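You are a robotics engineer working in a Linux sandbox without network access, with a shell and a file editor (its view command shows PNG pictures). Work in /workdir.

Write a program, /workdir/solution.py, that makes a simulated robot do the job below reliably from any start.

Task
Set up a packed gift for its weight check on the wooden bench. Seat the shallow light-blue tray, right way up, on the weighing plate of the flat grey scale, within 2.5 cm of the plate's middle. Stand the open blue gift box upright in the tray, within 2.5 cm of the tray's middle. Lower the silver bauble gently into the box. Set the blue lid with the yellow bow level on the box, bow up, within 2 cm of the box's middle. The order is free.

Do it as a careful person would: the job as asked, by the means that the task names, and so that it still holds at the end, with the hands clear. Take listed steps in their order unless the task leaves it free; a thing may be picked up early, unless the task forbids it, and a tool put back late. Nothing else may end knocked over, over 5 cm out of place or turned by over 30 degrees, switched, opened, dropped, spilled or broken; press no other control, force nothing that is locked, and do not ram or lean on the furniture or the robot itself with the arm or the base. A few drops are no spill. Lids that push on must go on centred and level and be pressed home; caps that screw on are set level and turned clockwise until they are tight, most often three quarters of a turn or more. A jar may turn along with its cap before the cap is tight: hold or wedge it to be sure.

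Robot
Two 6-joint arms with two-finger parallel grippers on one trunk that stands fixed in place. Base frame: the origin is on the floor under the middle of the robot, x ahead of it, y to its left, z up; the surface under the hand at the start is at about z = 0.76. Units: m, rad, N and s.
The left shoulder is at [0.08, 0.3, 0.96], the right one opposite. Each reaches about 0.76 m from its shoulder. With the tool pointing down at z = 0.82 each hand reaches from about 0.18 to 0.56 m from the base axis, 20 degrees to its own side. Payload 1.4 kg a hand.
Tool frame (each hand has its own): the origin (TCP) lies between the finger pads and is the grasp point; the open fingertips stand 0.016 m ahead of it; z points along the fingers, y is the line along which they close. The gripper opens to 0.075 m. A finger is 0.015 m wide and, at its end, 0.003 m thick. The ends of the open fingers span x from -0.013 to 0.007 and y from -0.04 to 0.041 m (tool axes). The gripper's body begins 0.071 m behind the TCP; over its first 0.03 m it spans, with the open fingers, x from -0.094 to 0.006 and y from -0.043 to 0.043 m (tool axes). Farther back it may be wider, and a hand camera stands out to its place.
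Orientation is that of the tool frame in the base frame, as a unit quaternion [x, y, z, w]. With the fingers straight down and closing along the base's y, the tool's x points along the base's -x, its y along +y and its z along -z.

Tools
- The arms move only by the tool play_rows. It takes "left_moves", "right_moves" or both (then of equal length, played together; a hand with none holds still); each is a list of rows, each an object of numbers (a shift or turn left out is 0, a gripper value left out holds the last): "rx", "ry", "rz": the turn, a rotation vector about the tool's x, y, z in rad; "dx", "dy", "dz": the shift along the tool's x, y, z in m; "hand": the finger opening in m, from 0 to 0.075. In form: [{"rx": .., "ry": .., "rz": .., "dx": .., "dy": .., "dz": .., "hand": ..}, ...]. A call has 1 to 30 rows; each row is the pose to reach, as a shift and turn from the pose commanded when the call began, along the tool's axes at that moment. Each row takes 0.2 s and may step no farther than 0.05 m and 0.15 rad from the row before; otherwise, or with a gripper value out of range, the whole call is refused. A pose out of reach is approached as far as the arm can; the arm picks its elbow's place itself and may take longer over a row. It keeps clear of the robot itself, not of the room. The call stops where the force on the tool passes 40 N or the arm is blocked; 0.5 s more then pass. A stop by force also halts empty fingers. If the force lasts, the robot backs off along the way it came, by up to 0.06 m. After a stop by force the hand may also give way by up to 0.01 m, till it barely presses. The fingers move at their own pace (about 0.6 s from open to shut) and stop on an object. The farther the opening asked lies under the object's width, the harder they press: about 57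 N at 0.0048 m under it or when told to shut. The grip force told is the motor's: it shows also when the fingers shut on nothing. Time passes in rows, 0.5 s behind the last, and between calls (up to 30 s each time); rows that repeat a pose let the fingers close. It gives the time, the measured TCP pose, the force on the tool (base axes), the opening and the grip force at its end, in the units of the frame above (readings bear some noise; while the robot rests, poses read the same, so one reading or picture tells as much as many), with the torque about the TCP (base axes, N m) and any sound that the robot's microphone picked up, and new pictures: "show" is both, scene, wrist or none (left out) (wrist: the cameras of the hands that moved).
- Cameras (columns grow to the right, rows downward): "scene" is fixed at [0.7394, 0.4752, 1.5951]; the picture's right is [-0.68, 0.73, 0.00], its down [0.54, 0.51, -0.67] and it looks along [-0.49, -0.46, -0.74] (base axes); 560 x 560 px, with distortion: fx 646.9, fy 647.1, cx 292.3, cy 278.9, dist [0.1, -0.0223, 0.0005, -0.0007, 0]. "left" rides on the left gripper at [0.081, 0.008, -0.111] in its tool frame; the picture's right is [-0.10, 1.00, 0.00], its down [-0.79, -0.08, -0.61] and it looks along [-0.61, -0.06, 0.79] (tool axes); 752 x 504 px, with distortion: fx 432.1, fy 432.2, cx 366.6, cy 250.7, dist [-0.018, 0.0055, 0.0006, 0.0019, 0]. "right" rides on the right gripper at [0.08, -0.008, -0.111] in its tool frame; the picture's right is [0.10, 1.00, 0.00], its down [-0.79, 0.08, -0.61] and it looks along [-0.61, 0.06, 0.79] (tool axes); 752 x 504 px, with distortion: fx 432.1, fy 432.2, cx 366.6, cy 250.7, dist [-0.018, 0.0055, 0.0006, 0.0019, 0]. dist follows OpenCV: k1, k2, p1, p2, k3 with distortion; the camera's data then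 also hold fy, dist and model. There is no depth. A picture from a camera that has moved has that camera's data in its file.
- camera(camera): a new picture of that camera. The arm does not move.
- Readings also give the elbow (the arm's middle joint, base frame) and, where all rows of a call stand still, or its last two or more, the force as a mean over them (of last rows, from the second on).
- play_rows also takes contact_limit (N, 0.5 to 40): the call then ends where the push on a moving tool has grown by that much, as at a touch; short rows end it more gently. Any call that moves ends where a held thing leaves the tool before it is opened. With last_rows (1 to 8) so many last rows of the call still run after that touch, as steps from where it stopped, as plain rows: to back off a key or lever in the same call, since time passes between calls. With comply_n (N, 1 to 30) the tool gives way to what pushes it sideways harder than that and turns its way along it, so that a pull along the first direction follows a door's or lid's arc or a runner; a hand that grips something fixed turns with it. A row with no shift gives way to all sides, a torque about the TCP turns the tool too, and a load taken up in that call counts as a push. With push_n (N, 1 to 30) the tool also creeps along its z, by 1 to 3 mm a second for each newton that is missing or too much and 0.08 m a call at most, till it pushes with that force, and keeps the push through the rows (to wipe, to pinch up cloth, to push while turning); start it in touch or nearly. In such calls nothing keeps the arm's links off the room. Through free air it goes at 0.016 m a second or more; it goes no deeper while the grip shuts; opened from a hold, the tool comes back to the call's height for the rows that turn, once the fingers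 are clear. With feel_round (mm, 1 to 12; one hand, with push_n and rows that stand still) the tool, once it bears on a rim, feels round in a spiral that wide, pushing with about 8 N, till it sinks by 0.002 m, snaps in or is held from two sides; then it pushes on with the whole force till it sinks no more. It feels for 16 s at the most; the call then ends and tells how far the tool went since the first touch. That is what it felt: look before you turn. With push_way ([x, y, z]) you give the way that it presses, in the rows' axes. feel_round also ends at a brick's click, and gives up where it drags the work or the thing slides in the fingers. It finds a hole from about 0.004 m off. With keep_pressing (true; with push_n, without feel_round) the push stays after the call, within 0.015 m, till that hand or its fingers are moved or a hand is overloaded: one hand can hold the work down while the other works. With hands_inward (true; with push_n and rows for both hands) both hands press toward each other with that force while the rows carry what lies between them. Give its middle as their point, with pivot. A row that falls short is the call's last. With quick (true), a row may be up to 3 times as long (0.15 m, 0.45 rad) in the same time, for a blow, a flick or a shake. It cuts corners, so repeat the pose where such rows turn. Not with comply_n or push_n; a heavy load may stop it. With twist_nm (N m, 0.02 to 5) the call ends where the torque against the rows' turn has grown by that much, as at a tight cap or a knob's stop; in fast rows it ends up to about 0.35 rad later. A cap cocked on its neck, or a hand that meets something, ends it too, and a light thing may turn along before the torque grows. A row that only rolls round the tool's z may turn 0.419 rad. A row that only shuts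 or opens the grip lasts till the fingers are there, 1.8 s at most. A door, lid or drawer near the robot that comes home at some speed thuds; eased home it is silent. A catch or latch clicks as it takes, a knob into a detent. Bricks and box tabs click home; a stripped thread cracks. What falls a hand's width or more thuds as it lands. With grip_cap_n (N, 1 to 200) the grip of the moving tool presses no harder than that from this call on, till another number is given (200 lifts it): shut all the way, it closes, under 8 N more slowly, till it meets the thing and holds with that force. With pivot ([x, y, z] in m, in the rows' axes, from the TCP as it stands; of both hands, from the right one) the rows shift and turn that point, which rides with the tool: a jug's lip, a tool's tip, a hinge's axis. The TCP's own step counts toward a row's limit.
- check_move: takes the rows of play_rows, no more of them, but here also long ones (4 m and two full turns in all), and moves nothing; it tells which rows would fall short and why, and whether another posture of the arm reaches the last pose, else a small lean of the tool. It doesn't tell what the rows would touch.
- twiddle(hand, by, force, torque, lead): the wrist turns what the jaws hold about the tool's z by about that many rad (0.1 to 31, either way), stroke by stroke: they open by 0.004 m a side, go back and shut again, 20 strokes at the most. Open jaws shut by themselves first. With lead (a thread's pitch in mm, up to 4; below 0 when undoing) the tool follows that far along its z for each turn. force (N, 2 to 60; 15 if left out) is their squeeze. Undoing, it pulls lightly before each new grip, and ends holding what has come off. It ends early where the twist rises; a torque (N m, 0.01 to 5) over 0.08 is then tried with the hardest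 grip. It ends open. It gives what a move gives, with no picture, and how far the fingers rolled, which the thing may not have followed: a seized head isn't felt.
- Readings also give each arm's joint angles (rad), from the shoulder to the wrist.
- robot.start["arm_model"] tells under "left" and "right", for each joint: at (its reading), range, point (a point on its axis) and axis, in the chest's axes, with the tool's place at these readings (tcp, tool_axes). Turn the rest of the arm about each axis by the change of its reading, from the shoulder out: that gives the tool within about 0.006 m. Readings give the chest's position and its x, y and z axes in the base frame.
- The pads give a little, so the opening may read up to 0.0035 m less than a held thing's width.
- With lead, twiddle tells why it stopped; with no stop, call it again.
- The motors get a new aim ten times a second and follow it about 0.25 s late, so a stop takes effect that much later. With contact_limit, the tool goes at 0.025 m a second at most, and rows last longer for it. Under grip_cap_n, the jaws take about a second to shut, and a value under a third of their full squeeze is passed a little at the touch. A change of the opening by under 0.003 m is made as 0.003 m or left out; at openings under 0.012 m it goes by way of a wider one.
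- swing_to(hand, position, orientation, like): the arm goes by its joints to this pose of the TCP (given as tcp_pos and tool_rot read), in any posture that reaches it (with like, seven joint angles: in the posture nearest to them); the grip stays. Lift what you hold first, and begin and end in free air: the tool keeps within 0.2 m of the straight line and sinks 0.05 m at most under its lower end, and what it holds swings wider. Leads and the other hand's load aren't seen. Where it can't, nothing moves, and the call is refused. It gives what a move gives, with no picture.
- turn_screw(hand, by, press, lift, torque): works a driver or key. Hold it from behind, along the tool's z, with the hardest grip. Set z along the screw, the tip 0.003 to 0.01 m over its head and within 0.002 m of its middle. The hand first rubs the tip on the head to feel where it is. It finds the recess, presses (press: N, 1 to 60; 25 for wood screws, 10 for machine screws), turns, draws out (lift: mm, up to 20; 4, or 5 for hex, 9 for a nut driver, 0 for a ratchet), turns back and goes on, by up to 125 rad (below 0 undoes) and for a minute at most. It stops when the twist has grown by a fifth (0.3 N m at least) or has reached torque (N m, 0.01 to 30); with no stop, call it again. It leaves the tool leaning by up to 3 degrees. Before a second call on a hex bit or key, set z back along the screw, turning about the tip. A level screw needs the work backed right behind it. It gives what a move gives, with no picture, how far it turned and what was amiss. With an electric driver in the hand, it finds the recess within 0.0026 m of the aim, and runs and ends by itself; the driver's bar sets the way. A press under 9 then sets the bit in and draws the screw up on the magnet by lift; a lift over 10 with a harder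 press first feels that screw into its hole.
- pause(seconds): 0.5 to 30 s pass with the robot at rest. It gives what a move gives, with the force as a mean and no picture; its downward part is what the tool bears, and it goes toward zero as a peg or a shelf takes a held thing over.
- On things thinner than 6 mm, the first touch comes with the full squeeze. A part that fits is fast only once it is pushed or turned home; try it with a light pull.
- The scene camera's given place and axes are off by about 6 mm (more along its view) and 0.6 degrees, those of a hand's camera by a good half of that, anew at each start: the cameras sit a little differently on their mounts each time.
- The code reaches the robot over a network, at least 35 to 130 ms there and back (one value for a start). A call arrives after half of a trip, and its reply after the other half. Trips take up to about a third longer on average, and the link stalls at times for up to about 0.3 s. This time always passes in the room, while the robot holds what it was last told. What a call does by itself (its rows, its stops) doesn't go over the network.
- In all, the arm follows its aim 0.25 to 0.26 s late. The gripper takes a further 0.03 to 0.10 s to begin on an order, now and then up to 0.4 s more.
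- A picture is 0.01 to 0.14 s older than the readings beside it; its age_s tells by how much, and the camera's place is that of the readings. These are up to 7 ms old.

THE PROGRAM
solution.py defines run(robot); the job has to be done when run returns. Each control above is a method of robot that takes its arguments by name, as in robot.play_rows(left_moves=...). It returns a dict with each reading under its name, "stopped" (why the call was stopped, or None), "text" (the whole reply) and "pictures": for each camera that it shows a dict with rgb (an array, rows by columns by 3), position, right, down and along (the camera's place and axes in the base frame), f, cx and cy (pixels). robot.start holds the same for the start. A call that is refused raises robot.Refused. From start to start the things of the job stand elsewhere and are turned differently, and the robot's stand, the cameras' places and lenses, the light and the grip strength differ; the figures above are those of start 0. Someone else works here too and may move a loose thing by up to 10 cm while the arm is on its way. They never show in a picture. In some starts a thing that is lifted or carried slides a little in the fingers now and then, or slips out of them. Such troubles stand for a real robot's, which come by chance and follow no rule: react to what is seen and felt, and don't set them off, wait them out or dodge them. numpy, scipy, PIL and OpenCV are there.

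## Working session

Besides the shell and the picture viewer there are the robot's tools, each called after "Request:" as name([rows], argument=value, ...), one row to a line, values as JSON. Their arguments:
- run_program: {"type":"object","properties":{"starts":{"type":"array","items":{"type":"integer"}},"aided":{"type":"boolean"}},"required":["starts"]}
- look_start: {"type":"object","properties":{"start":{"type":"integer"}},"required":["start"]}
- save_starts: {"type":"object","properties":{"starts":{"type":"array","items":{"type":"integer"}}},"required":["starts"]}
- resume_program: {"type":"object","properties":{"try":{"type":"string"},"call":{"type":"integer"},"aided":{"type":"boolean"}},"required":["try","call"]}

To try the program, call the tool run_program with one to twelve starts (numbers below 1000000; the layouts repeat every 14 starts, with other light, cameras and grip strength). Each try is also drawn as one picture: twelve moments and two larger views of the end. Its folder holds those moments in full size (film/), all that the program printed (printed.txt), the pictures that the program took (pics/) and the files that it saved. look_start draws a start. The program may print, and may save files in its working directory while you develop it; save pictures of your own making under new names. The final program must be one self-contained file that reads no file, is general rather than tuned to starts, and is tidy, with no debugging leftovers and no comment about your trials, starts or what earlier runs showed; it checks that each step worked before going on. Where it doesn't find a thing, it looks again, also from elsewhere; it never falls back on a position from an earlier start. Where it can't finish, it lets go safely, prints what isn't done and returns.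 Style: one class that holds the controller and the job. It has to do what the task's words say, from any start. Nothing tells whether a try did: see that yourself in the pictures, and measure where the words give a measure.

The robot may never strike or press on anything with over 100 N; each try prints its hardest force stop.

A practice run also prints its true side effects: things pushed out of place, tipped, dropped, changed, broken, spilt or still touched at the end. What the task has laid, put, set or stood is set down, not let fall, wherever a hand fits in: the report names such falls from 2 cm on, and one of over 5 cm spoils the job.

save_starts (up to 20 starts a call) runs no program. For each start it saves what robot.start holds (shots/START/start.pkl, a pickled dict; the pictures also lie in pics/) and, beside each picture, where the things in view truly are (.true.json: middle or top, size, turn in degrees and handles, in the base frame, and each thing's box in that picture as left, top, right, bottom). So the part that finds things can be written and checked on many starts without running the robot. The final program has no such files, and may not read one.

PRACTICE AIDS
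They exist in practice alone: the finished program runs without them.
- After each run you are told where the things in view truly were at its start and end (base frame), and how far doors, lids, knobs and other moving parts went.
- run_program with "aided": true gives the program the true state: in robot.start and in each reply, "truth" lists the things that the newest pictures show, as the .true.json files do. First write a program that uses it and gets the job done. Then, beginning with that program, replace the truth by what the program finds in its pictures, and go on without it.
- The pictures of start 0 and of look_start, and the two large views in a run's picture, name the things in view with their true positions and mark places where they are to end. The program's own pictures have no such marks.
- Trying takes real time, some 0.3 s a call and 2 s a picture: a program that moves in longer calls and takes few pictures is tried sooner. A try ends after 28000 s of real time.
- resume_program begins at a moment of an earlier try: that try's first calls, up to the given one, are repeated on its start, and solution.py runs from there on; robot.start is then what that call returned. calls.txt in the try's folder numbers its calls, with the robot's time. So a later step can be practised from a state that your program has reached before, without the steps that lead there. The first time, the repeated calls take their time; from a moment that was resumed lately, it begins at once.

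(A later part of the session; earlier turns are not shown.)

View /workdir/tmp/a.png

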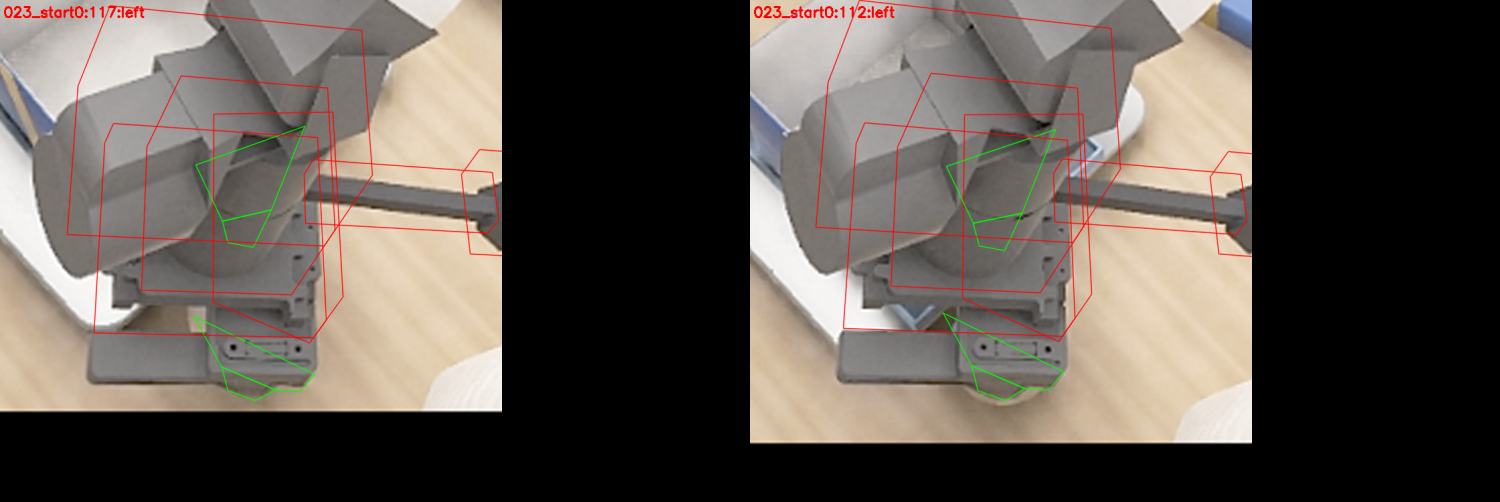

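```bash
cd /workdir && ls && wc -l src/*.py && cat build.sh && cat src/a_geom.py src/b_shapes.py
```

```text
__pycache__
build.sh
devlib.py
devtail.py
empty.py
exp1.py
exp2.py
exp3.py
explore1.py
explore2.py
explore3.py
pics
runs
shots
solution.py
src
start0
tmp
  151 src/a_geom.py
  306 src/b_shapes.py
  335 src/c_vision.py
  423 src/d_core.py
  142 src/e_plan.py
  219 src/f_job.py
 1576 total
#!/bin/bash
# build.sh            -> final solution.py ; build.sh X.py -> with dev harness and X.py
cd /workdir
if [ -z "$1" ]; then cat src/*.py > solution.py; else cat src/*.py devtail.py "$@" > solution.py; fi
python3 -m py_compile solution.py
from collections import Counter
from contextlib import suppress
from copy import deepcopy
from itertools import combinations, product
from types import SimpleNamespace

import cv2
import numpy as np
from scipy.spatial import ConvexHull, KDTree
from scipy.spatial.transform import Rotation

UP = np.array([0.0, 0.0, 1.0])


# ---------------------------------------------------------------- poses (4 x 4 matrices)

def pose(position=(0, 0, 0), rotation=np.eye(3)):
    T = np.zeros(np.broadcast_shapes(np.shape(position)[:-1], np.shape(rotation)[:-2]) + (4, 4))
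    T[..., :3, :3], T[..., :3, 3], T[..., 3, 3] = rotation, position, 1
    return T


def turn(vector):
    return Rotation.from_rotvec(vector).as_matrix()


def flat_pose(x, y, z, yaw):
    return pose((x, y, z), turn(UP * yaw))


def inverse(T):
    return pose(-T[:3, :3].T @ T[:3, 3], T[:3, :3].T)


def apply(T, points):
    return np.asarray(points) @ T[:3, :3].T + T[:3, 3]


def apply_each(poses, points):
    return points @ poses[:, :3, :3].swapaxes(1, 2) + poses[:, None, :3, 3]


def nudged(T, change):
    """T shifted by change[:3] and turned about its own origin by change[3:], in the parent's axes."""
    return pose(T[..., :3, 3] + change[..., :3], turn(change[..., 3:]) @ T[..., :3, :3])


def shifted(T, shift):
    return pose(T[..., :3, 3] + shift, T[..., :3, :3])


def difference(A, B):
    """The change that nudges B onto A."""
    rotation = Rotation.from_matrix(A[..., :3, :3] @ B[..., :3, :3].swapaxes(-1, -2))
    return np.concatenate([A[..., :3, 3] - B[..., :3, 3], rotation.as_rotvec()], -1)


def apart(A, B, size=0.1):
    """How far the points of a thing of this size lie from each other at two poses, roughly."""
    return np.linalg.norm(difference(A, B) * np.repeat([1, size], 3), axis=-1)


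def lever(offset):
    """Turns a nudge of a frame into the nudge of a point that rides at this offset from it."""
    matrix = np.eye(6)
    matrix[:3, 3:] = np.cross(offset, np.eye(3))
    return matrix


def in_axes_of(T):
    """Turns a nudge in the axes of T into one in its parent's axes."""
    return np.kron(np.eye(2), T[:3, :3])


def yaw_of(T):
    return np.arctan2(T[1, 0], T[0, 0])


def lean_of(T):
    return np.arccos(np.clip(T[2, 2], -1, 1))


def between(A, B, spacing=0.02):
    """Poses along the straight way from A to B."""
    return nudged(A, np.linspace(0, 1, 2 + int(apart(A, B, 0.15) / spacing))[:, None] * difference(B, A))


def taut(heights):
    """The heights of a string pulled tight over these."""
    index = np.arange(len(heights))
    return np.max([np.interp(index, [0, a, b, index[-1]], heights[[0, a, b, -1]]) for a in index for b in index[a:]] + [heights], 0)


def wrapped(angle, period=2 * np.pi):
    return (angle + period / 2) % period - period / 2


def hand_axes(heading, tilt):
    """Fingers that close level and point down, raised by tilt toward the heading."""
    return turn(UP * heading) @ turn([0, -tilt, 0]) @ np.diag([-1.0, 1.0, -1.0])


# ---------------------------------------------------------------- arms

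HANDS = ("left", "right")
DRIVEN = [0, 1, 3, 4, 5, 6]
JOINT_FRICTION = np.array([0.004, 0.015, 0.007, 0.006, 0.005, 0.0045])
JOINT_JERK = np.array([0.0006, 0.002, 0.004, 0.003, 0.001, 0.001])
JOINT_JUMP = np.array([0.002, 0.01, 0.009, 0.0035, 0.003, 0.004])


def make_arm(model, chest):
    axes = np.array(model["axis"])[DRIVEN]
    return SimpleNamespace(
        points=apply(chest, model["point"])[DRIVEN], axes=axes / np.linalg.norm(axes, axis=1, keepdims=True) @ chest[:3, :3].T,
        at=np.array(model["at"])[DRIVEN], limits=np.array(model["range"])[DRIVEN].T,
        tool=chest @ pose(model["tcp"], Rotation.from_matrix(np.transpose(model["tool_axes"])).as_matrix()))


def arm_chain(arm, joints):
    """The tool's pose, its Jacobian and the joints' places, for one or many sets of joint angles."""
    T, points, axes = pose(np.zeros(joints.shape[:-1] + (3,))), [], []
    for point, axis, angle in zip(arm.points, arm.axes, (joints - arm.at).T):
        points.append(T[..., :3, :3] @ point + T[..., :3, 3])
        axes.append(T[..., :3, :3] @ axis)
        rotation = turn(np.multiply.outer(angle, axis))
        T = T @ pose(point - rotation @ point, rotation)
    T, points, axes = T @ arm.tool, np.stack(points, -2), np.stack(axes, -2)
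    return T, np.concatenate([np.cross(axes, T[..., None, :3, 3] - points), axes], -1).swapaxes(-1, -2), points


def burden(arm, tools):
    """How each joint's sag and friction scale with the reach."""
    reach = np.linalg.norm(tools[..., :2, 3] - arm.points[0, :2], axis=-1)
    return np.where(np.arange(6) == 1, 0.25 + 1.3 * reach[..., None], 1.0)


def arm_solve(arm, goals, start, rounds=25):
    """Joint angles that bring the tool to one or many poses, and how far each falls short."""
    joints, weight = np.broadcast_to(start, goals.shape[:-2] + (6,)), np.repeat([1, 0.2], 3)
    for _ in range(rounds):
        T, jacobian, _ = arm_chain(arm, joints)
        error, slope = difference(goals, T) * weight, jacobian * weight[:, None]
        short = np.linalg.norm(error, axis=-1)
        if short.max() < 1e-5:
            break
        back = slope.swapaxes(-1, -2)
        step = np.linalg.solve(back @ slope + (1e-5 + 0.02 * short[..., None, None]) * np.eye(6), back @ error[..., None])[..., 0]
        joints = np.clip(joints + step / np.maximum(np.abs(step).max(-1, keepdims=True) / 0.4, 1), *arm.limits)
    return joints, short


# ---------------------------------------------------------------- shapes of the things and the gripper

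BENCH_Z = 0.76
SCALE_HEIGHT, PLATE_MIDDLE = 0.018, np.array([0.0, 0.018, 0.018])
TRAY_FLOOR, BOX_FLOOR, WALL = 0.002, 0.004, 0.003
BOW = np.array([[-0.046, -0.01, 0.03], [0.046, 0.01, 0.052]])

# Mixes of red, green and blue that fall off across an edge, and the least fall per pixel that counts.
BLUE_MIX, COOL_MIX, GREY_MIX, GREEN_MIX, DARK_MIX, ANY_MIX = range(6)
MIXES = np.array([[-1.0, -0.2, 0.8], [-1.0, 0.0, 1.0], [-0.64, 0.0, 1.0], [-1.2, 2.4, -1.0], [-0.4, 0.0, -0.6]], np.float32)
LEAST_FALL = np.array([0.06, 0.025, 0.018, 0.025, 0.04, 0.025])
SIDES = [(np.array([a, b, 0.0]), np.array([-b, a, 0.0])) for a, b in ((1, 0), (0, 1), (-1, 0), (0, -1))]


def rounded_ring(half_x, half_y, z, radius=0.0, steps=1):
    return np.array([[sx * (half_x - radius + radius * np.cos(a)), sy * (half_y - radius + radius * np.sin(a)), z]
                     for sx in (-1, 1) for sy in (-1, 1) for a in np.linspace(0, np.pi / 2, steps)])


def mark(start, end, normal, falling, mix):
    """An edge drawn on a face with this normal; the colour mix falls off toward `falling`."""
    return SimpleNamespace(ends=np.array([start, end], float), normal=np.array(normal, float),
                           falling=np.array(falling, float), mix=mix)


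def patch(colour, normal, xs, ys, zs, weight=1.0):
    """A grid of spots that show a colour when seen from the side of the normal."""
    return [(colour, (x, y, z), normal, weight) for x in xs for y in ys for z in zs]


def make_shape(colour, mix, half, height, hull, marks, spots, symmetry, outlined=np.inf):
    """A shape whose frame is at the middle of its underside; from the height `outlined` up, its outline shows from above only."""
    for normal, along in SIDES:
        reach, width = np.abs(normal[:2]) @ half, np.abs(along[:2]) @ half
        for s in np.linspace(-0.85, 0.85, 5):
            place = normal * (reach + 0.007) + along * s * width
            spots += [("beside", place, normal, 1.0), ("beside", place + UP * height, -normal, 1.0)]
    return SimpleNamespace(colour=colour, mix=mix, half=np.array(half), height=height, hull=np.vstack(hull), marks=marks,
                           spots=[np.array(column) for column in zip(*spots)], symmetry=symmetry, radius=0.0, outlined=outlined)


def wrapped_sides(half, low, high):
    """The marks and spots of four blue walls, two of which bear the ribbon."""
    marks = [mark((s * 0.0091, f * (half + 0.0005), low), (s * 0.0091, f * (half + 0.0005), high), (0, f, 0), (-s, 0, 0), BLUE_MIX)
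             for s in (-1, 1) for f in (-1, 1)]
    levels = np.linspace(high, low, int((high - low) / 0.025) + 2)[:-1] - 0.006
    spots = [("yellow" if s == 0 and normal[1] else "blue", normal * half + along * s + UP * z, normal, 1.0)
             for normal, along in SIDES for s in (-0.056, -0.028, 0, 0.028, 0.056) for z in levels]
    return marks, spots


def tray_shape():
    spots = patch("pale", UP, np.linspace(-0.076, 0.076, 7), np.linspace(-0.061, 0.061, 6), [0.008])
    return make_shape("pale", COOL_MIX, (0.085, 0.07), 0.012, [rounded_ring(0.085, 0.0699, z) for z in (0, 0.0119)],
                      [], spots, np.pi)


def box_shape():
    half, height = 0.065, 0.0972
    marks, spots = wrapped_sides(half, 0.004, height - 0.004)
    marks += [mark(0.0646 * (n + t) + UP * height, 0.0646 * (n - t) + UP * height, n, -n, BLUE_MIX) for n, t in SIDES]
    spots += patch("liner", UP, np.linspace(-0.055, 0.055, 5), np.linspace(-0.055, 0.055, 5), [height])
    return make_shape("blue", BLUE_MIX, (half, half), height, [rounded_ring(half, half, z) for z in (0, height)],
                      marks, spots, np.pi, height)


def lid_shape():
    half, height = 0.0696, 0.0296
    marks, spots = wrapped_sides(half, 0.002, height - 0.003)
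    marks += [mark((s * 0.0091, f * 0.024, height + 0.0005), (s * 0.0091, f * 0.065, height + 0.0005), UP, (-s, 0, 0), BLUE_MIX)
              for s in (-1, 1) for f in (-1, 1)]
    spots += patch("blue", UP, (-0.061, -0.04, -0.02, 0.02, 0.04, 0.061), (-0.061, -0.038, 0.038, 0.061), [height])
    spots += patch("blue", UP, (-0.061, 0.061), (-0.013, 0.013), [height])
    spots += patch("yellow", UP, [0], np.linspace(-0.06, 0.06, 7), [height], 1.5)
    spots += patch("yellow", UP, (-0.035, -0.02, 0.02, 0.035), [0], [height + 0.015], 1.5)
    hull = [rounded_ring(half - inset, half - inset, z, 0.002, 2)
            for inset, z in ((0, 0), (0, height - 0.0034), (0.001, height - 0.001), (0.0034, height))]
    return make_shape("blue", BLUE_MIX, (half, half), height, hull, marks, spots, np.pi)


def scale_shape():
    top = SCALE_HEIGHT
    corners = [(-0.0301, -0.0975, top), (0.0301, -0.0975, top), (0.0301, -0.0731, top), (-0.0301, -0.0731, top)]
    marks = [mark(corners[i], corners[(i + 1) % 4], UP, SIDES[i - 1][0], GREEN_MIX) for i in range(4)]
    spots = patch("grey", UP, np.linspace(-0.074, 0.074, 6), np.linspace(-0.06, 0.098, 6), [top])
    spots += patch("grey", UP, (-0.07, -0.045), [-0.095], [top]) + patch("button", UP, [0.055], [-0.086], [top], 2.0)
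    spots += patch("green", UP, (-0.023, 0.023), (-0.091, -0.08), [top], 1.5)
    hull = [rounded_ring(0.085 - inset, 0.1102 - inset, z, 0.019 - inset, 5) for inset, z in ((0, 0.0161), (0.0016, top))]
    return make_shape("grey", GREY_MIX, (0.085, 0.11), top, hull, marks, spots, 2 * np.pi)


def bauble_shape():
    """The frame is at the ball's middle; the spots lie on a disc that faces the camera, y upward."""
    radius = 0.03
    spots = [(colour, (share * radius * np.cos(a), share * radius * np.sin(a) + lift, 0), UP, 1.0)
             for colour, share, lift, count in (("shiny", 0.25, 0.004, 6), ("shiny", 0.6, 0.006, 12), ("beside", 1.2, 0, 18))
             for a in np.arange(count) * 2 * np.pi / count]
    return SimpleNamespace(colour="shiny", mix=ANY_MIX, half=np.array([radius, radius]), height=radius, radius=radius,
                           spots=[np.array(column) for column in zip(*spots)], symmetry=0.0)


SHAPES = dict(lid=lid_shape(), tray=tray_shape(), box=box_shape(), scale=scale_shape(), bauble=bauble_shape())

# A finger's outline as the hand's camera sees it, and the solids that hide the view: x, outward from the pad, z.
FINGER_EDGES = (((0.005, 0.0032, 0.0175), (0.005, 0.0068, -0.0025), (0, 1, 0)),
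                ((0.005, 0.0083, -0.0105), (0.005, 0.0189, -0.0355), (0, 1, 0)),
                ((-0.012, 0.0004, 0.0115), (-0.029, -0.001, -0.0235), (0, -1, 0)),
                ((0.003, -0.0006, 0.0193), (0.003, 0.0026, 0.0193), (0.6, 0, 0.8)))
FINGER_SOLIDS = (((0.003, 0, 0.02), (0.003, 0.003, 0.02), (-0.012, 0, 0.016), (0.005, 0.008, -0.007), (-0.022, -0.001, -0.01)),
                 ((0.005, 0.008, -0.007), (-0.022, -0.001, -0.01), (0.005, 0.024, -0.046), (0.006, 0.024, -0.066),
                  (-0.05, -0.001, -0.066)))
PALM_SOLID = np.array([[x, y, z] for x, z in ((0.006, -0.06), (0.006, -0.11), (-0.05, -0.1)) for y in (-0.045, 0.045)])
OPEN = 0.075


def cuboid(xs, ys, zs):
    return np.array([(x, y, z) for x in xs for y in ys for z in zs])


WRIST_SOLIDS = [cuboid((-0.094, 0.006), (-0.045, 0.045), (-0.085, -0.066)), cuboid((-0.078, -0.01), (-0.034, 0.034), (-0.15, -0.085)),
                cuboid((-0.12, -0.01), (-0.034, 0.034), (-0.2, -0.135)), cuboid((0.072, 0.1), (-0.02, 0.02), (-0.13, -0.105)),
                cuboid((-0.01, 0.08), (-0.012, 0.012), (-0.124, -0.11))]


def finger_shape(gap):
    marks = [mark(*(np.array([a, b]) + [0, gap / 2, 0]) * [1, side, 1], (0.6, 0, -0.8), np.array(falling) * [1, side, 1], DARK_MIX)
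             for side in (-1, 1) for a, b, falling in FINGER_EDGES]
    return SimpleNamespace(radius=0.0, hull=[], marks=marks)


def gripper_solids(gap):
    return [PALM_SOLID] + [(np.array(solid) + [0, gap / 2, 0]) * [1, side, 1] for side in (-1, 1) for solid in FINGER_SOLIDS]


def bounds_of(name):
    """The low and high corners of one block that stands for a thing."""
    shape = SHAPES[name]
    if shape.radius:
        return np.full(3, -0.85 * shape.radius), np.full(3, 0.85 * shape.radius)
    return np.r_[-shape.half, 0], np.r_[shape.half, shape.height]


def arm_links(arm):
    """Solids round the upper arm and the forearm."""
    places = arm_chain(arm, arm.joints)[2]
    corners = cuboid((-0.025, 0.025), (-0.025, 0.025), (-0.025, 0.025))
    return [np.vstack([places[i] + corners, places[i + 1] + corners]) for i in (1, 2, 3)]


def open_walls(half_x, half_y, height, floor):
    return [((-half_x, -half_y, 0), (half_x, half_y, floor))] + [
        ((x0, y0, 0), (x1, y1, height)) for x0, y0, x1, y1 in (
            (-half_x, -half_y, WALL - half_x, half_y), (half_x - WALL, -half_y, half_x, half_y),
            (-half_x, -half_y, half_x, WALL - half_y), (-half_x, half_y - WALL, half_x, half_y))]


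# What a thing is made of when it comes to keeping clear of it: blocks with their low and high corners.
BLOCKS = {name: np.array(blocks) for name, blocks in dict(
    tray=open_walls(0.085, 0.07, 0.012, TRAY_FLOOR), box=open_walls(0.065, 0.065, 0.097, BOX_FLOOR),
    lid=[((-0.07, -0.07, 0), (0.07, 0.07, 0.03)), BOW],
    scale=[((-0.085, -0.11, 0), (0.085, 0.11, SCALE_HEIGHT)), ((0.045, -0.096, 0), (0.065, -0.076, 0.024))],
    bauble=[((-0.008, -0.008, 0), (0.008, 0.008, 0.045))],
    hand=[(solid.min(0), solid.max(0)) for solid in WRIST_SOLIDS + gripper_solids(OPEN)]).items()}


def distance_to(name, T, points):
    local = apply(inverse(T), points)
    distance = np.linalg.norm(local, axis=-1) - SHAPES[name].radius if name == "bauble" else np.inf
    for low, high in BLOCKS[name]:
        beyond = np.maximum(low - local, local - high)
        distance = np.minimum(distance, np.linalg.norm(np.maximum(beyond, 0), axis=-1) + np.minimum(beyond.max(-1), 0))
    return distance


def filled(solids, spacing=0.012):
    """Points that fill convex solids, given by their corners."""
    points = [np.linspace(a, b, 2 + int(np.linalg.norm(b - a) / spacing)) for solid in solids for a, b in combinations(solid, 2)]
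    points = np.vstack(solids + points)
    return points[np.unique(np.round(points / spacing), axis=0, return_index=True)[1]]


def hand_points(gap):
    return np.vstack([filled(gripper_solids(gap), 0.008), filled(WRIST_SOLIDS, 0.02)])


def thing_points(name):
    points = filled([cuboid(*zip(*bounds_of(name)))], 0.015)
    if name == "bauble":
        return np.vstack([points / np.maximum(np.linalg.norm(points, axis=1, keepdims=True), 0.01), -UP]) * SHAPES[name].radius
    return points


def depth_among(things, points):
    """How far the points have to rise to be over the bench and over every thing they stand above or in."""
    depth = BENCH_Z - points[:, 2].min()
    for name, T in things.items():
        local = apply(inverse(T), points)
        over = (np.abs(local[:, :2]) < SHAPES[name].half + 0.005).all(1)
        depth = np.max((BLOCKS[name][:, 1, 2].max() - local[:, 2])[over], initial=depth)
    return depth


# ---------------------------------------------------------------- grips

TILTS = np.radians(np.arange(5, 62, 4))
TIP = np.array([[0.003, 0, 0.02], [-0.012, 0, 0.016]])
HEADINGS = np.radians(np.arange(0, 360, 10))


def pinch(x, y, z, heading, tilt):
    """The tool's pose with the lower end of its fingertips at a place."""
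    axes = hand_axes(heading, tilt)
    tip = TIP @ axes.T
    return pose(np.array([x, y, z]) - np.r_[(axes @ [-0.004, 0, 0.013])[:2], tip[:, 2].min()], axes)


def wall_grips(name, low):
    half = SHAPES[name].half - WALL / 2
    return [(pinch(*(normal[:2] * half + way * shift * along[:2]), low, np.arctan2(way * along[1], way * along[0]), tilt),
             tilt + 12 * abs(shift))
            for normal, along in SIDES for way in (-1, 1) for shift in (-0.03, -0.015, 0, 0.015, 0.03) for tilt in TILTS]


def bow_grips():
    return [(pinch(0, 0, 0.032, heading, tilt), tilt) for heading in (0, np.pi) for tilt in TILTS]


def round_grips(place, point, cost):
    """Grips from all sides that have a point of the pads (tool frame) at a place (the heading along x)."""
    return [(flat_pose(0, 0, 0, heading) @ pose(place, hand_axes(0, tilt)) @ pose(-np.array(point)), tilt + cost)
            for heading in HEADINGS for tilt in TILTS]


def make_hold(grips, opening, widths, parting, rise, squeeze, delicate=False):
    """Tool poses (in the thing's frame) with their costs, the fingers' gap before and during the hold and how much
    it widens after, the height to come down from, and the grip force."""
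    poses, costs = (np.array(column) for column in zip(*grips))
    return SimpleNamespace(poses=poses, costs=costs, opening=opening, widths=widths, parting=parting, rise=rise,
                           squeeze=squeeze, delicate=delicate)


# A hold round the bauble's ball is the surer one. Held by its cap it reaches farther into a box that stands far off.
HOLDS = dict(
    tray=[make_hold(wall_grips("tray", TRAY_FLOOR + 0.001), 0.024, (0.0002, 0.009), 0.012, 0.025, 25)],
    box=[make_hold(wall_grips("box", SHAPES["box"].height - 0.028), 0.036, (0.0002, 0.009), 0.019, 0.042, 25)],
    lid=[make_hold(bow_grips(), 0.046, (0.01, 0.026), 0.019, 0.03, 25)],
    bauble=[make_hold(round_grips((0, 0, 0), (-0.004, 0, 0.008), 0), OPEN, (0.05, 0.062), 0.0065, 0.042, 12),
            make_hold(round_grips((-0.0012, 0, 0.0319), (0.005, 0, 0.017), 8), 0.036, (0.009, 0.02), 0.012, 0.028, 15, True)])


# ---------------------------------------------------------------- ways of setting things down

# In the order of the job: what each thing goes on, its place there, and how far it may end from that.
BASES = dict(tray="scale", box="tray", bauble="box", lid="box")
SEATS = dict(tray=PLATE_MIDDLE, box=UP * TRAY_FLOOR, bauble=UP * (BOX_FLOOR + 0.03), lid=UP * 0.0704)
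SLACK = dict(tray=(0.017, 0.017, 0.01), box=(0.02, 0.006, 0.005), bauble=(0.045, 0.045, 0.02), lid=(0.006, 0.006, 0.006))
LEAN_SLACK = dict(tray=0.1, box=0.042, bauble=np.inf, lid=0.05)

# Stages: lean, shift toward the low side, height over the seat. The box and the lid fit closely: they go in with
# one side low, slide till that side bears, and only then come level.
STAGES = dict(tray=((0, 0, 0.022), (0, 0, 0.01), (0, 0, 0)),
              box=((0.12, -0.007, 0.028), (0.12, -0.007, 0.004), (0.12, 0.004, 0.004), (0, 0.003, 0.001), (0, 0.002, 0)),
              lid=((0.19, 0.006, 0.042), (0.19, 0.006, 0.017), (0.19, -0.003, 0.017), (0, -0.004, 0.014), (0, -0.0005, 0)))


def floor_at(name, things, places):
    """The height at which a thing would stand at each of these places."""
    floor = np.full(len(places), BENCH_Z)
    while name in BASES:
        base = BASES[name]
        if base in things:
            over = (np.abs(apply(inverse(things[base]), places)[:, :2]) < SHAPES[base].half).all(1)
            floor[over] = np.maximum(floor[over], things[base][2, 3] + SEATS[name][2] - SHAPES[name].radius)
        name = base
    return floor


def way_in(name, offset, yaw, low, cost=0.0):
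    """A thing's poses at each stage, in the frame of its base, and the point of it that leads."""
    pivot = np.r_[low * SHAPES[name].half * (name in ("box", "lid")), 0]
    low, turned = np.r_[low, 0], flat_pose(0, 0, 0, yaw)
    axis = np.cross(UP, low) / np.linalg.norm(low)
    poses = [pose(SEATS[name] + np.r_[offset, lift] + pivot + shift * low, turn(axis * lean)) @ pose(-pivot) @ turned
             for lean, shift, lift in STAGES[name]]
    return SimpleNamespace(poses=np.array(poses), lead=apply(inverse(turned), pivot), cost=cost)


def ways_in(name, yaw, homeward):
    """The ways onto a base, in whose frame the thing now has this yaw and the arm stands toward `homeward`."""
    low = np.where(homeward < 0, -1, 1) * [name == "lid", 1]
    return [way_in(name, (0, -0.007 * (name == "tray")), goal, low, 0.12 * abs(wrapped(goal - yaw)))
            for goal in np.arange(0, 4, 2 if name == "tray" else 1) * np.pi / 2]


def ways_down(grip, homeward):
    """The bauble's ways down the box. They end `short` of its floor only where the hand cannot go deeper."""
    away = min((normal for normal, _ in SIDES), key=lambda normal: normal[:2] @ homeward)
    ways = []
    for swing, tilt in product(np.radians([-20, -10, 0, 10, 20]), TILTS[3:]):
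        high, low = (hand_axes(np.arctan2(away[1], away[0]) + swing, tilt + more) @ grip[:3, :3].T for more in (0.17, 0))
        for offset, short in product((-0.008, 0, 0.008, 0.016, 0.024), (0, 0.008, 0.016, 0.026, 0.036)):
            places = SEATS["bauble"] + np.outer([-0.008, offset, offset], away) + np.outer([0.106, short + 0.035, short], UP)
            ways.append(SimpleNamespace(poses=pose(places, np.array([high, low, low])), lead=UP * 0.03,
                                        cost=12 * abs(offset) + 2 * lean_of(low) + 500 * short))
    return ways
```

```bash
cd /workdir && cat src/f_job.py
```

```text
    # ------------------------------------------------------------ finding

    def find(self, name):
        """Looks for a thing from one place after another, till a hand's camera has vouched for it."""
        targets = [self.where(name)[:3, 3]] if name in self.frames else []
        for target in targets + [np.array([x, y, BENCH_Z]) for x, y in LOOKOUTS]:
            hand = HANDS[int(target[1] < 0)]
            self.park(fellow(hand))
            try:
                self.watch(hand, target)
            except Trouble:
                continue
            self.look(hand)
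            if (self.seen(name) or self.seek(name)) and name in self.vouched:
                self.park(hand)
                return
        if name != "bauble" or name not in self.handled or not self.is_placed(name):
            raise Trouble(f"the {name} is nowhere to be seen")
        # It left the fingers over the box and has not come out of it: the walls hide it.
        self.vouched.add(name)
        self.park(hand)

    def confirm(self, names, *cameras):
        self.look(*cameras)
        for name in names:
            if not self.seen(name) and not self.seek_near(name):
                raise Trouble(f"the {name} is not where it was")

    def is_placed(self, name):
        T = self.relation(BASES[name], name)[0]
        return (np.abs(T[:3, 3] - SEATS[name]) < SLACK[name]).all() and lean_of(T) < LEAN_SLACK[name]

    def is_gone(self, name):
        """Whether the current views show something else where a thing should be."""
        match = 0
        for view in self.views.values():
            T = self.relation(view.camera, name)[0]
            match += colour_match(view, name, T[None, :3, :3], T[None, :3, 3], self.others_in(view, name))[0][0]
        return match < -0.1

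    def survey(self):
        """Clears the hands away, looks at everything and notes which things are in their places."""
        for hand in HANDS:
            self.let_go(hand)
        for hand in sorted(HANDS, key=lambda hand: self.where(hand)[0, 3]):
            self.park(hand)
        self.look("scene", *HANDS)
        built_in = {BASES[name] for name in self.placed} | self.placed
        lost = [name for name in SEARCH_ORDER if not self.seen(name) and (name not in built_in or self.is_gone(name))]
        lost = [name for name in lost if not self.seek(name)]
        for name in SEARCH_ORDER:
            if name in lost or name not in self.vouched:
                self.find(name)
        placed = {name for name in BASES if self.is_placed(name)}
        for name in placed - self.placed:
            self.rest(name, BASES[name], SEATS[name][2])
            self.attach(name, BASES[name])
        self.placed = placed

    # ------------------------------------------------------------ handling

    def holds(self, hand):
        least, most = self.hold.widths
        return least <= self.gap(hand) < most and self.readings[hand + "_grip_force"] > 4

    def pick(self, name, hand, hold, grip):
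        def above(rise, back=0.0):
            return shifted(self.where(name) @ grip @ pose((0, 0, -back)), UP * rise)

        self.travel(hand, above(hold.rise, BACK), hold.opening)
        self.confirm([name], "scene", hand)
        last = (self.creep, ON_CAP) if hold.delicate else (self.settle, FINE)
        for rise, approach, tolerance in ((hold.rise, self.settle, ROUGH), (0.0, *last)):
            for _ in range(3):
                if not np.isfinite(self.cost_along(hand, above(rise)[None, None], self.things(name), hold.opening)[0]):
                    raise Trouble(f"the {hand} hand cannot get at the {name}")
                approach(hand, above(rise), tolerance)
                self.confirm([name], "scene", hand)
                if self.is_at(hand, above(rise), tolerance):
                    break
            else:
                raise Trouble(f"the {hand} hand does not come to the {name}")
        self.hold, self.taken_at = hold, self.where(hand)
        self.handled.add(name)
        if name == "bauble":
            self.set_fingers(hand, 0.0, 10, grip_cap_n=7)
        self.set_fingers(hand, 0.0, 6, grip_cap_n=hold.squeeze)
        self.loosen(name, LOOSE)
        self.attach(name, hand)
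        if not self.holds(hand):
            raise Trouble(f"the {hand} hand did not get hold of the {name}")
        self.glide(hand, shifted(self.where(hand), UP * 0.02), 0.012)
        self.loosen(name, LOOSE)
        self.confirm([name], "scene", hand)

    def tool_for(self, name, place):
        """The hand's pose that has a held thing at this place in the frame of its base."""
        return self.where(BASES[name]) @ place @ inverse(self.frames[name].pose)

    def steer(self, name, hand, way, stage, cameras, tolerance):
        """Brings a held thing to a stage of its way, by what the cameras show of it and its base."""
        def aim():
            return hand, self.tool_for(name, way.poses[stage]), tolerance, apply(self.frames[name].pose, way.lead)

        for _ in range(4):
            self.settle(*aim())
            self.loosen(name, SHAKEN)
            self.confirm([] if name == "bauble" and stage else [name], *cameras)
            if not self.seen(BASES[name]) and self.is_gone(BASES[name]):
                raise Trouble(f"the {BASES[name]} is not where it was")
            if self.is_at(*aim()):
                return
        raise Trouble(f"the {name} does not come over its place")

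    def touch_down(self, hand, goal):
        """Lowers a held thing till it bears; at the goal it would just touch."""
        for depth in (0.002, 0.004, 0.006):
            self.glide(hand, shifted(goal, -UP * depth), 0.005, free=False)
            if self.where(hand)[2, 3] < goal[2, 3] + 0.001:
                break

    def fit_in(self, name, hand, way, cameras):
        """Slides a leaning thing till its low side bears and brings it level; says whether it went in."""
        base = self.where(BASES[name])
        for place in way.poses[2:4]:
            self.glide(hand, base @ place @ inverse(self.frames[name].pose), 0.004, free=False)
        self.loosen(name, LOOSE / 2)
        for under in self.placed:
            self.loosen(under, PUSHED)
        self.confirm([name], *cameras)
        T = self.relation(BASES[name], name)[0]
        return (np.abs(T[:2, 3] - SEATS[name][:2]) < SLACK[name][:2]).all() and lean_of(T) < LEAN_SLACK[name]

    def release(self, name, hand, way_out=()):
        self.set_fingers(hand, min(self.gap(hand) + self.hold.parting, OPEN), 3)
        self.attach(name, None)
        self.loosen(name, LOOSE)
        for goal in way_out:
            self.glide(hand, goal, 0.012)
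        self.withdraw(hand)

    def bring(self, name):
        plan = self.choose_grip(name)
        hand, base, close_fit = plan.hand, BASES[name], name in ("box", "lid")
        self.attempts[name, hand] += 1
        self.pick(name, hand, plan.hold, plan.grip)
        plan = self.choose_way(name, hand, plan.hold, inverse(self.frames[name].pose)[None], 0.0)
        if not np.isfinite(plan.cost):
            raise Trouble(f"the {name} hangs so that it cannot be brought to its place")
        way, cameras = plan.way, ("scene", hand)
        self.travel(hand, self.tool_for(name, way.poses[0]))
        self.loosen(name, LOOSE / 2)
        self.look(*cameras)
        if close_fit or not self.seen(name) or not self.seen(base):
            self.watch(fellow(hand), apply(self.where(base), SEATS[name]))
            cameras = ("scene", fellow(hand))
            self.confirm([name, base], *cameras)
        for _ in range(3):
            self.steer(name, hand, way, 0, cameras, ROUGH)
            self.steer(name, hand, way, 1, cameras, ROUGH if name == "tray" else FINE)
            if not close_fit or self.fit_in(name, hand, way, cameras):
                break
        else:
            raise Trouble(f"the {name} does not go in")
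        self.touch_down(hand, self.tool_for(name, way.poses[-1]))
        self.release(name, hand, self.tool_for(name, way.poses[1::-1]) if name == "bauble" else ())
        if name == "bauble":
            self.drop_estimate(name)
        self.look(*cameras)

    def drop_estimate(self, name):
        """Takes it that a thing has come to stand on what is under it."""
        T = self.where(name)
        floor = floor_at(name, self.things(name), T[None, :3, 3])[0] + SHAPES[name].radius
        self.assume(name, flat_pose(*T[:2, 3], floor, yaw_of(T)), 2 * LOOSE)

    def let_go(self, hand):
        """Sets down what a hand still holds: where it was taken up if there is a way there, else where it is."""
        name = self.held_by(hand)
        if name and self.holds(hand):
            with suppress(Trouble):
                self.park(fellow(hand))
                self.travel(hand, shifted(self.taken_at, UP * self.hold.rise))
            self.touch_down(hand, shifted(self.where(hand), UP * min(self.depth(hand), 0)))
            self.release(name, hand)
        elif name:
            self.release(name, hand)
            self.drop_estimate(name)
            self.vouched.discard(name)

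    # ------------------------------------------------------------ the job

    def say(self, text):
        print(text)

    def begin(self):
        for camera, picture in self.robot.start["pictures"].items():
            self.take(camera, picture)
        for name in SEARCH_ORDER:
            self.seek(name)

    def run(self):
        self.begin()
        for rounds_left in range(ROUNDS, -1, -1):
            try:
                self.survey()
                waiting = [name for name in BASES if name not in self.placed]
                if not waiting or not rounds_left:
                    break
                self.bring(waiting[0])
            except (Trouble, self.robot.Refused) as trouble:
                self.say(f"Trouble: {trouble}.")
        waiting = [name for name in BASES if name not in self.placed]
        self.say(f"Not in place: {', '.join(waiting)}." if waiting else "The gift is packed and stands on the scale.")


def run(robot):
    GiftJob(robot).run()
```

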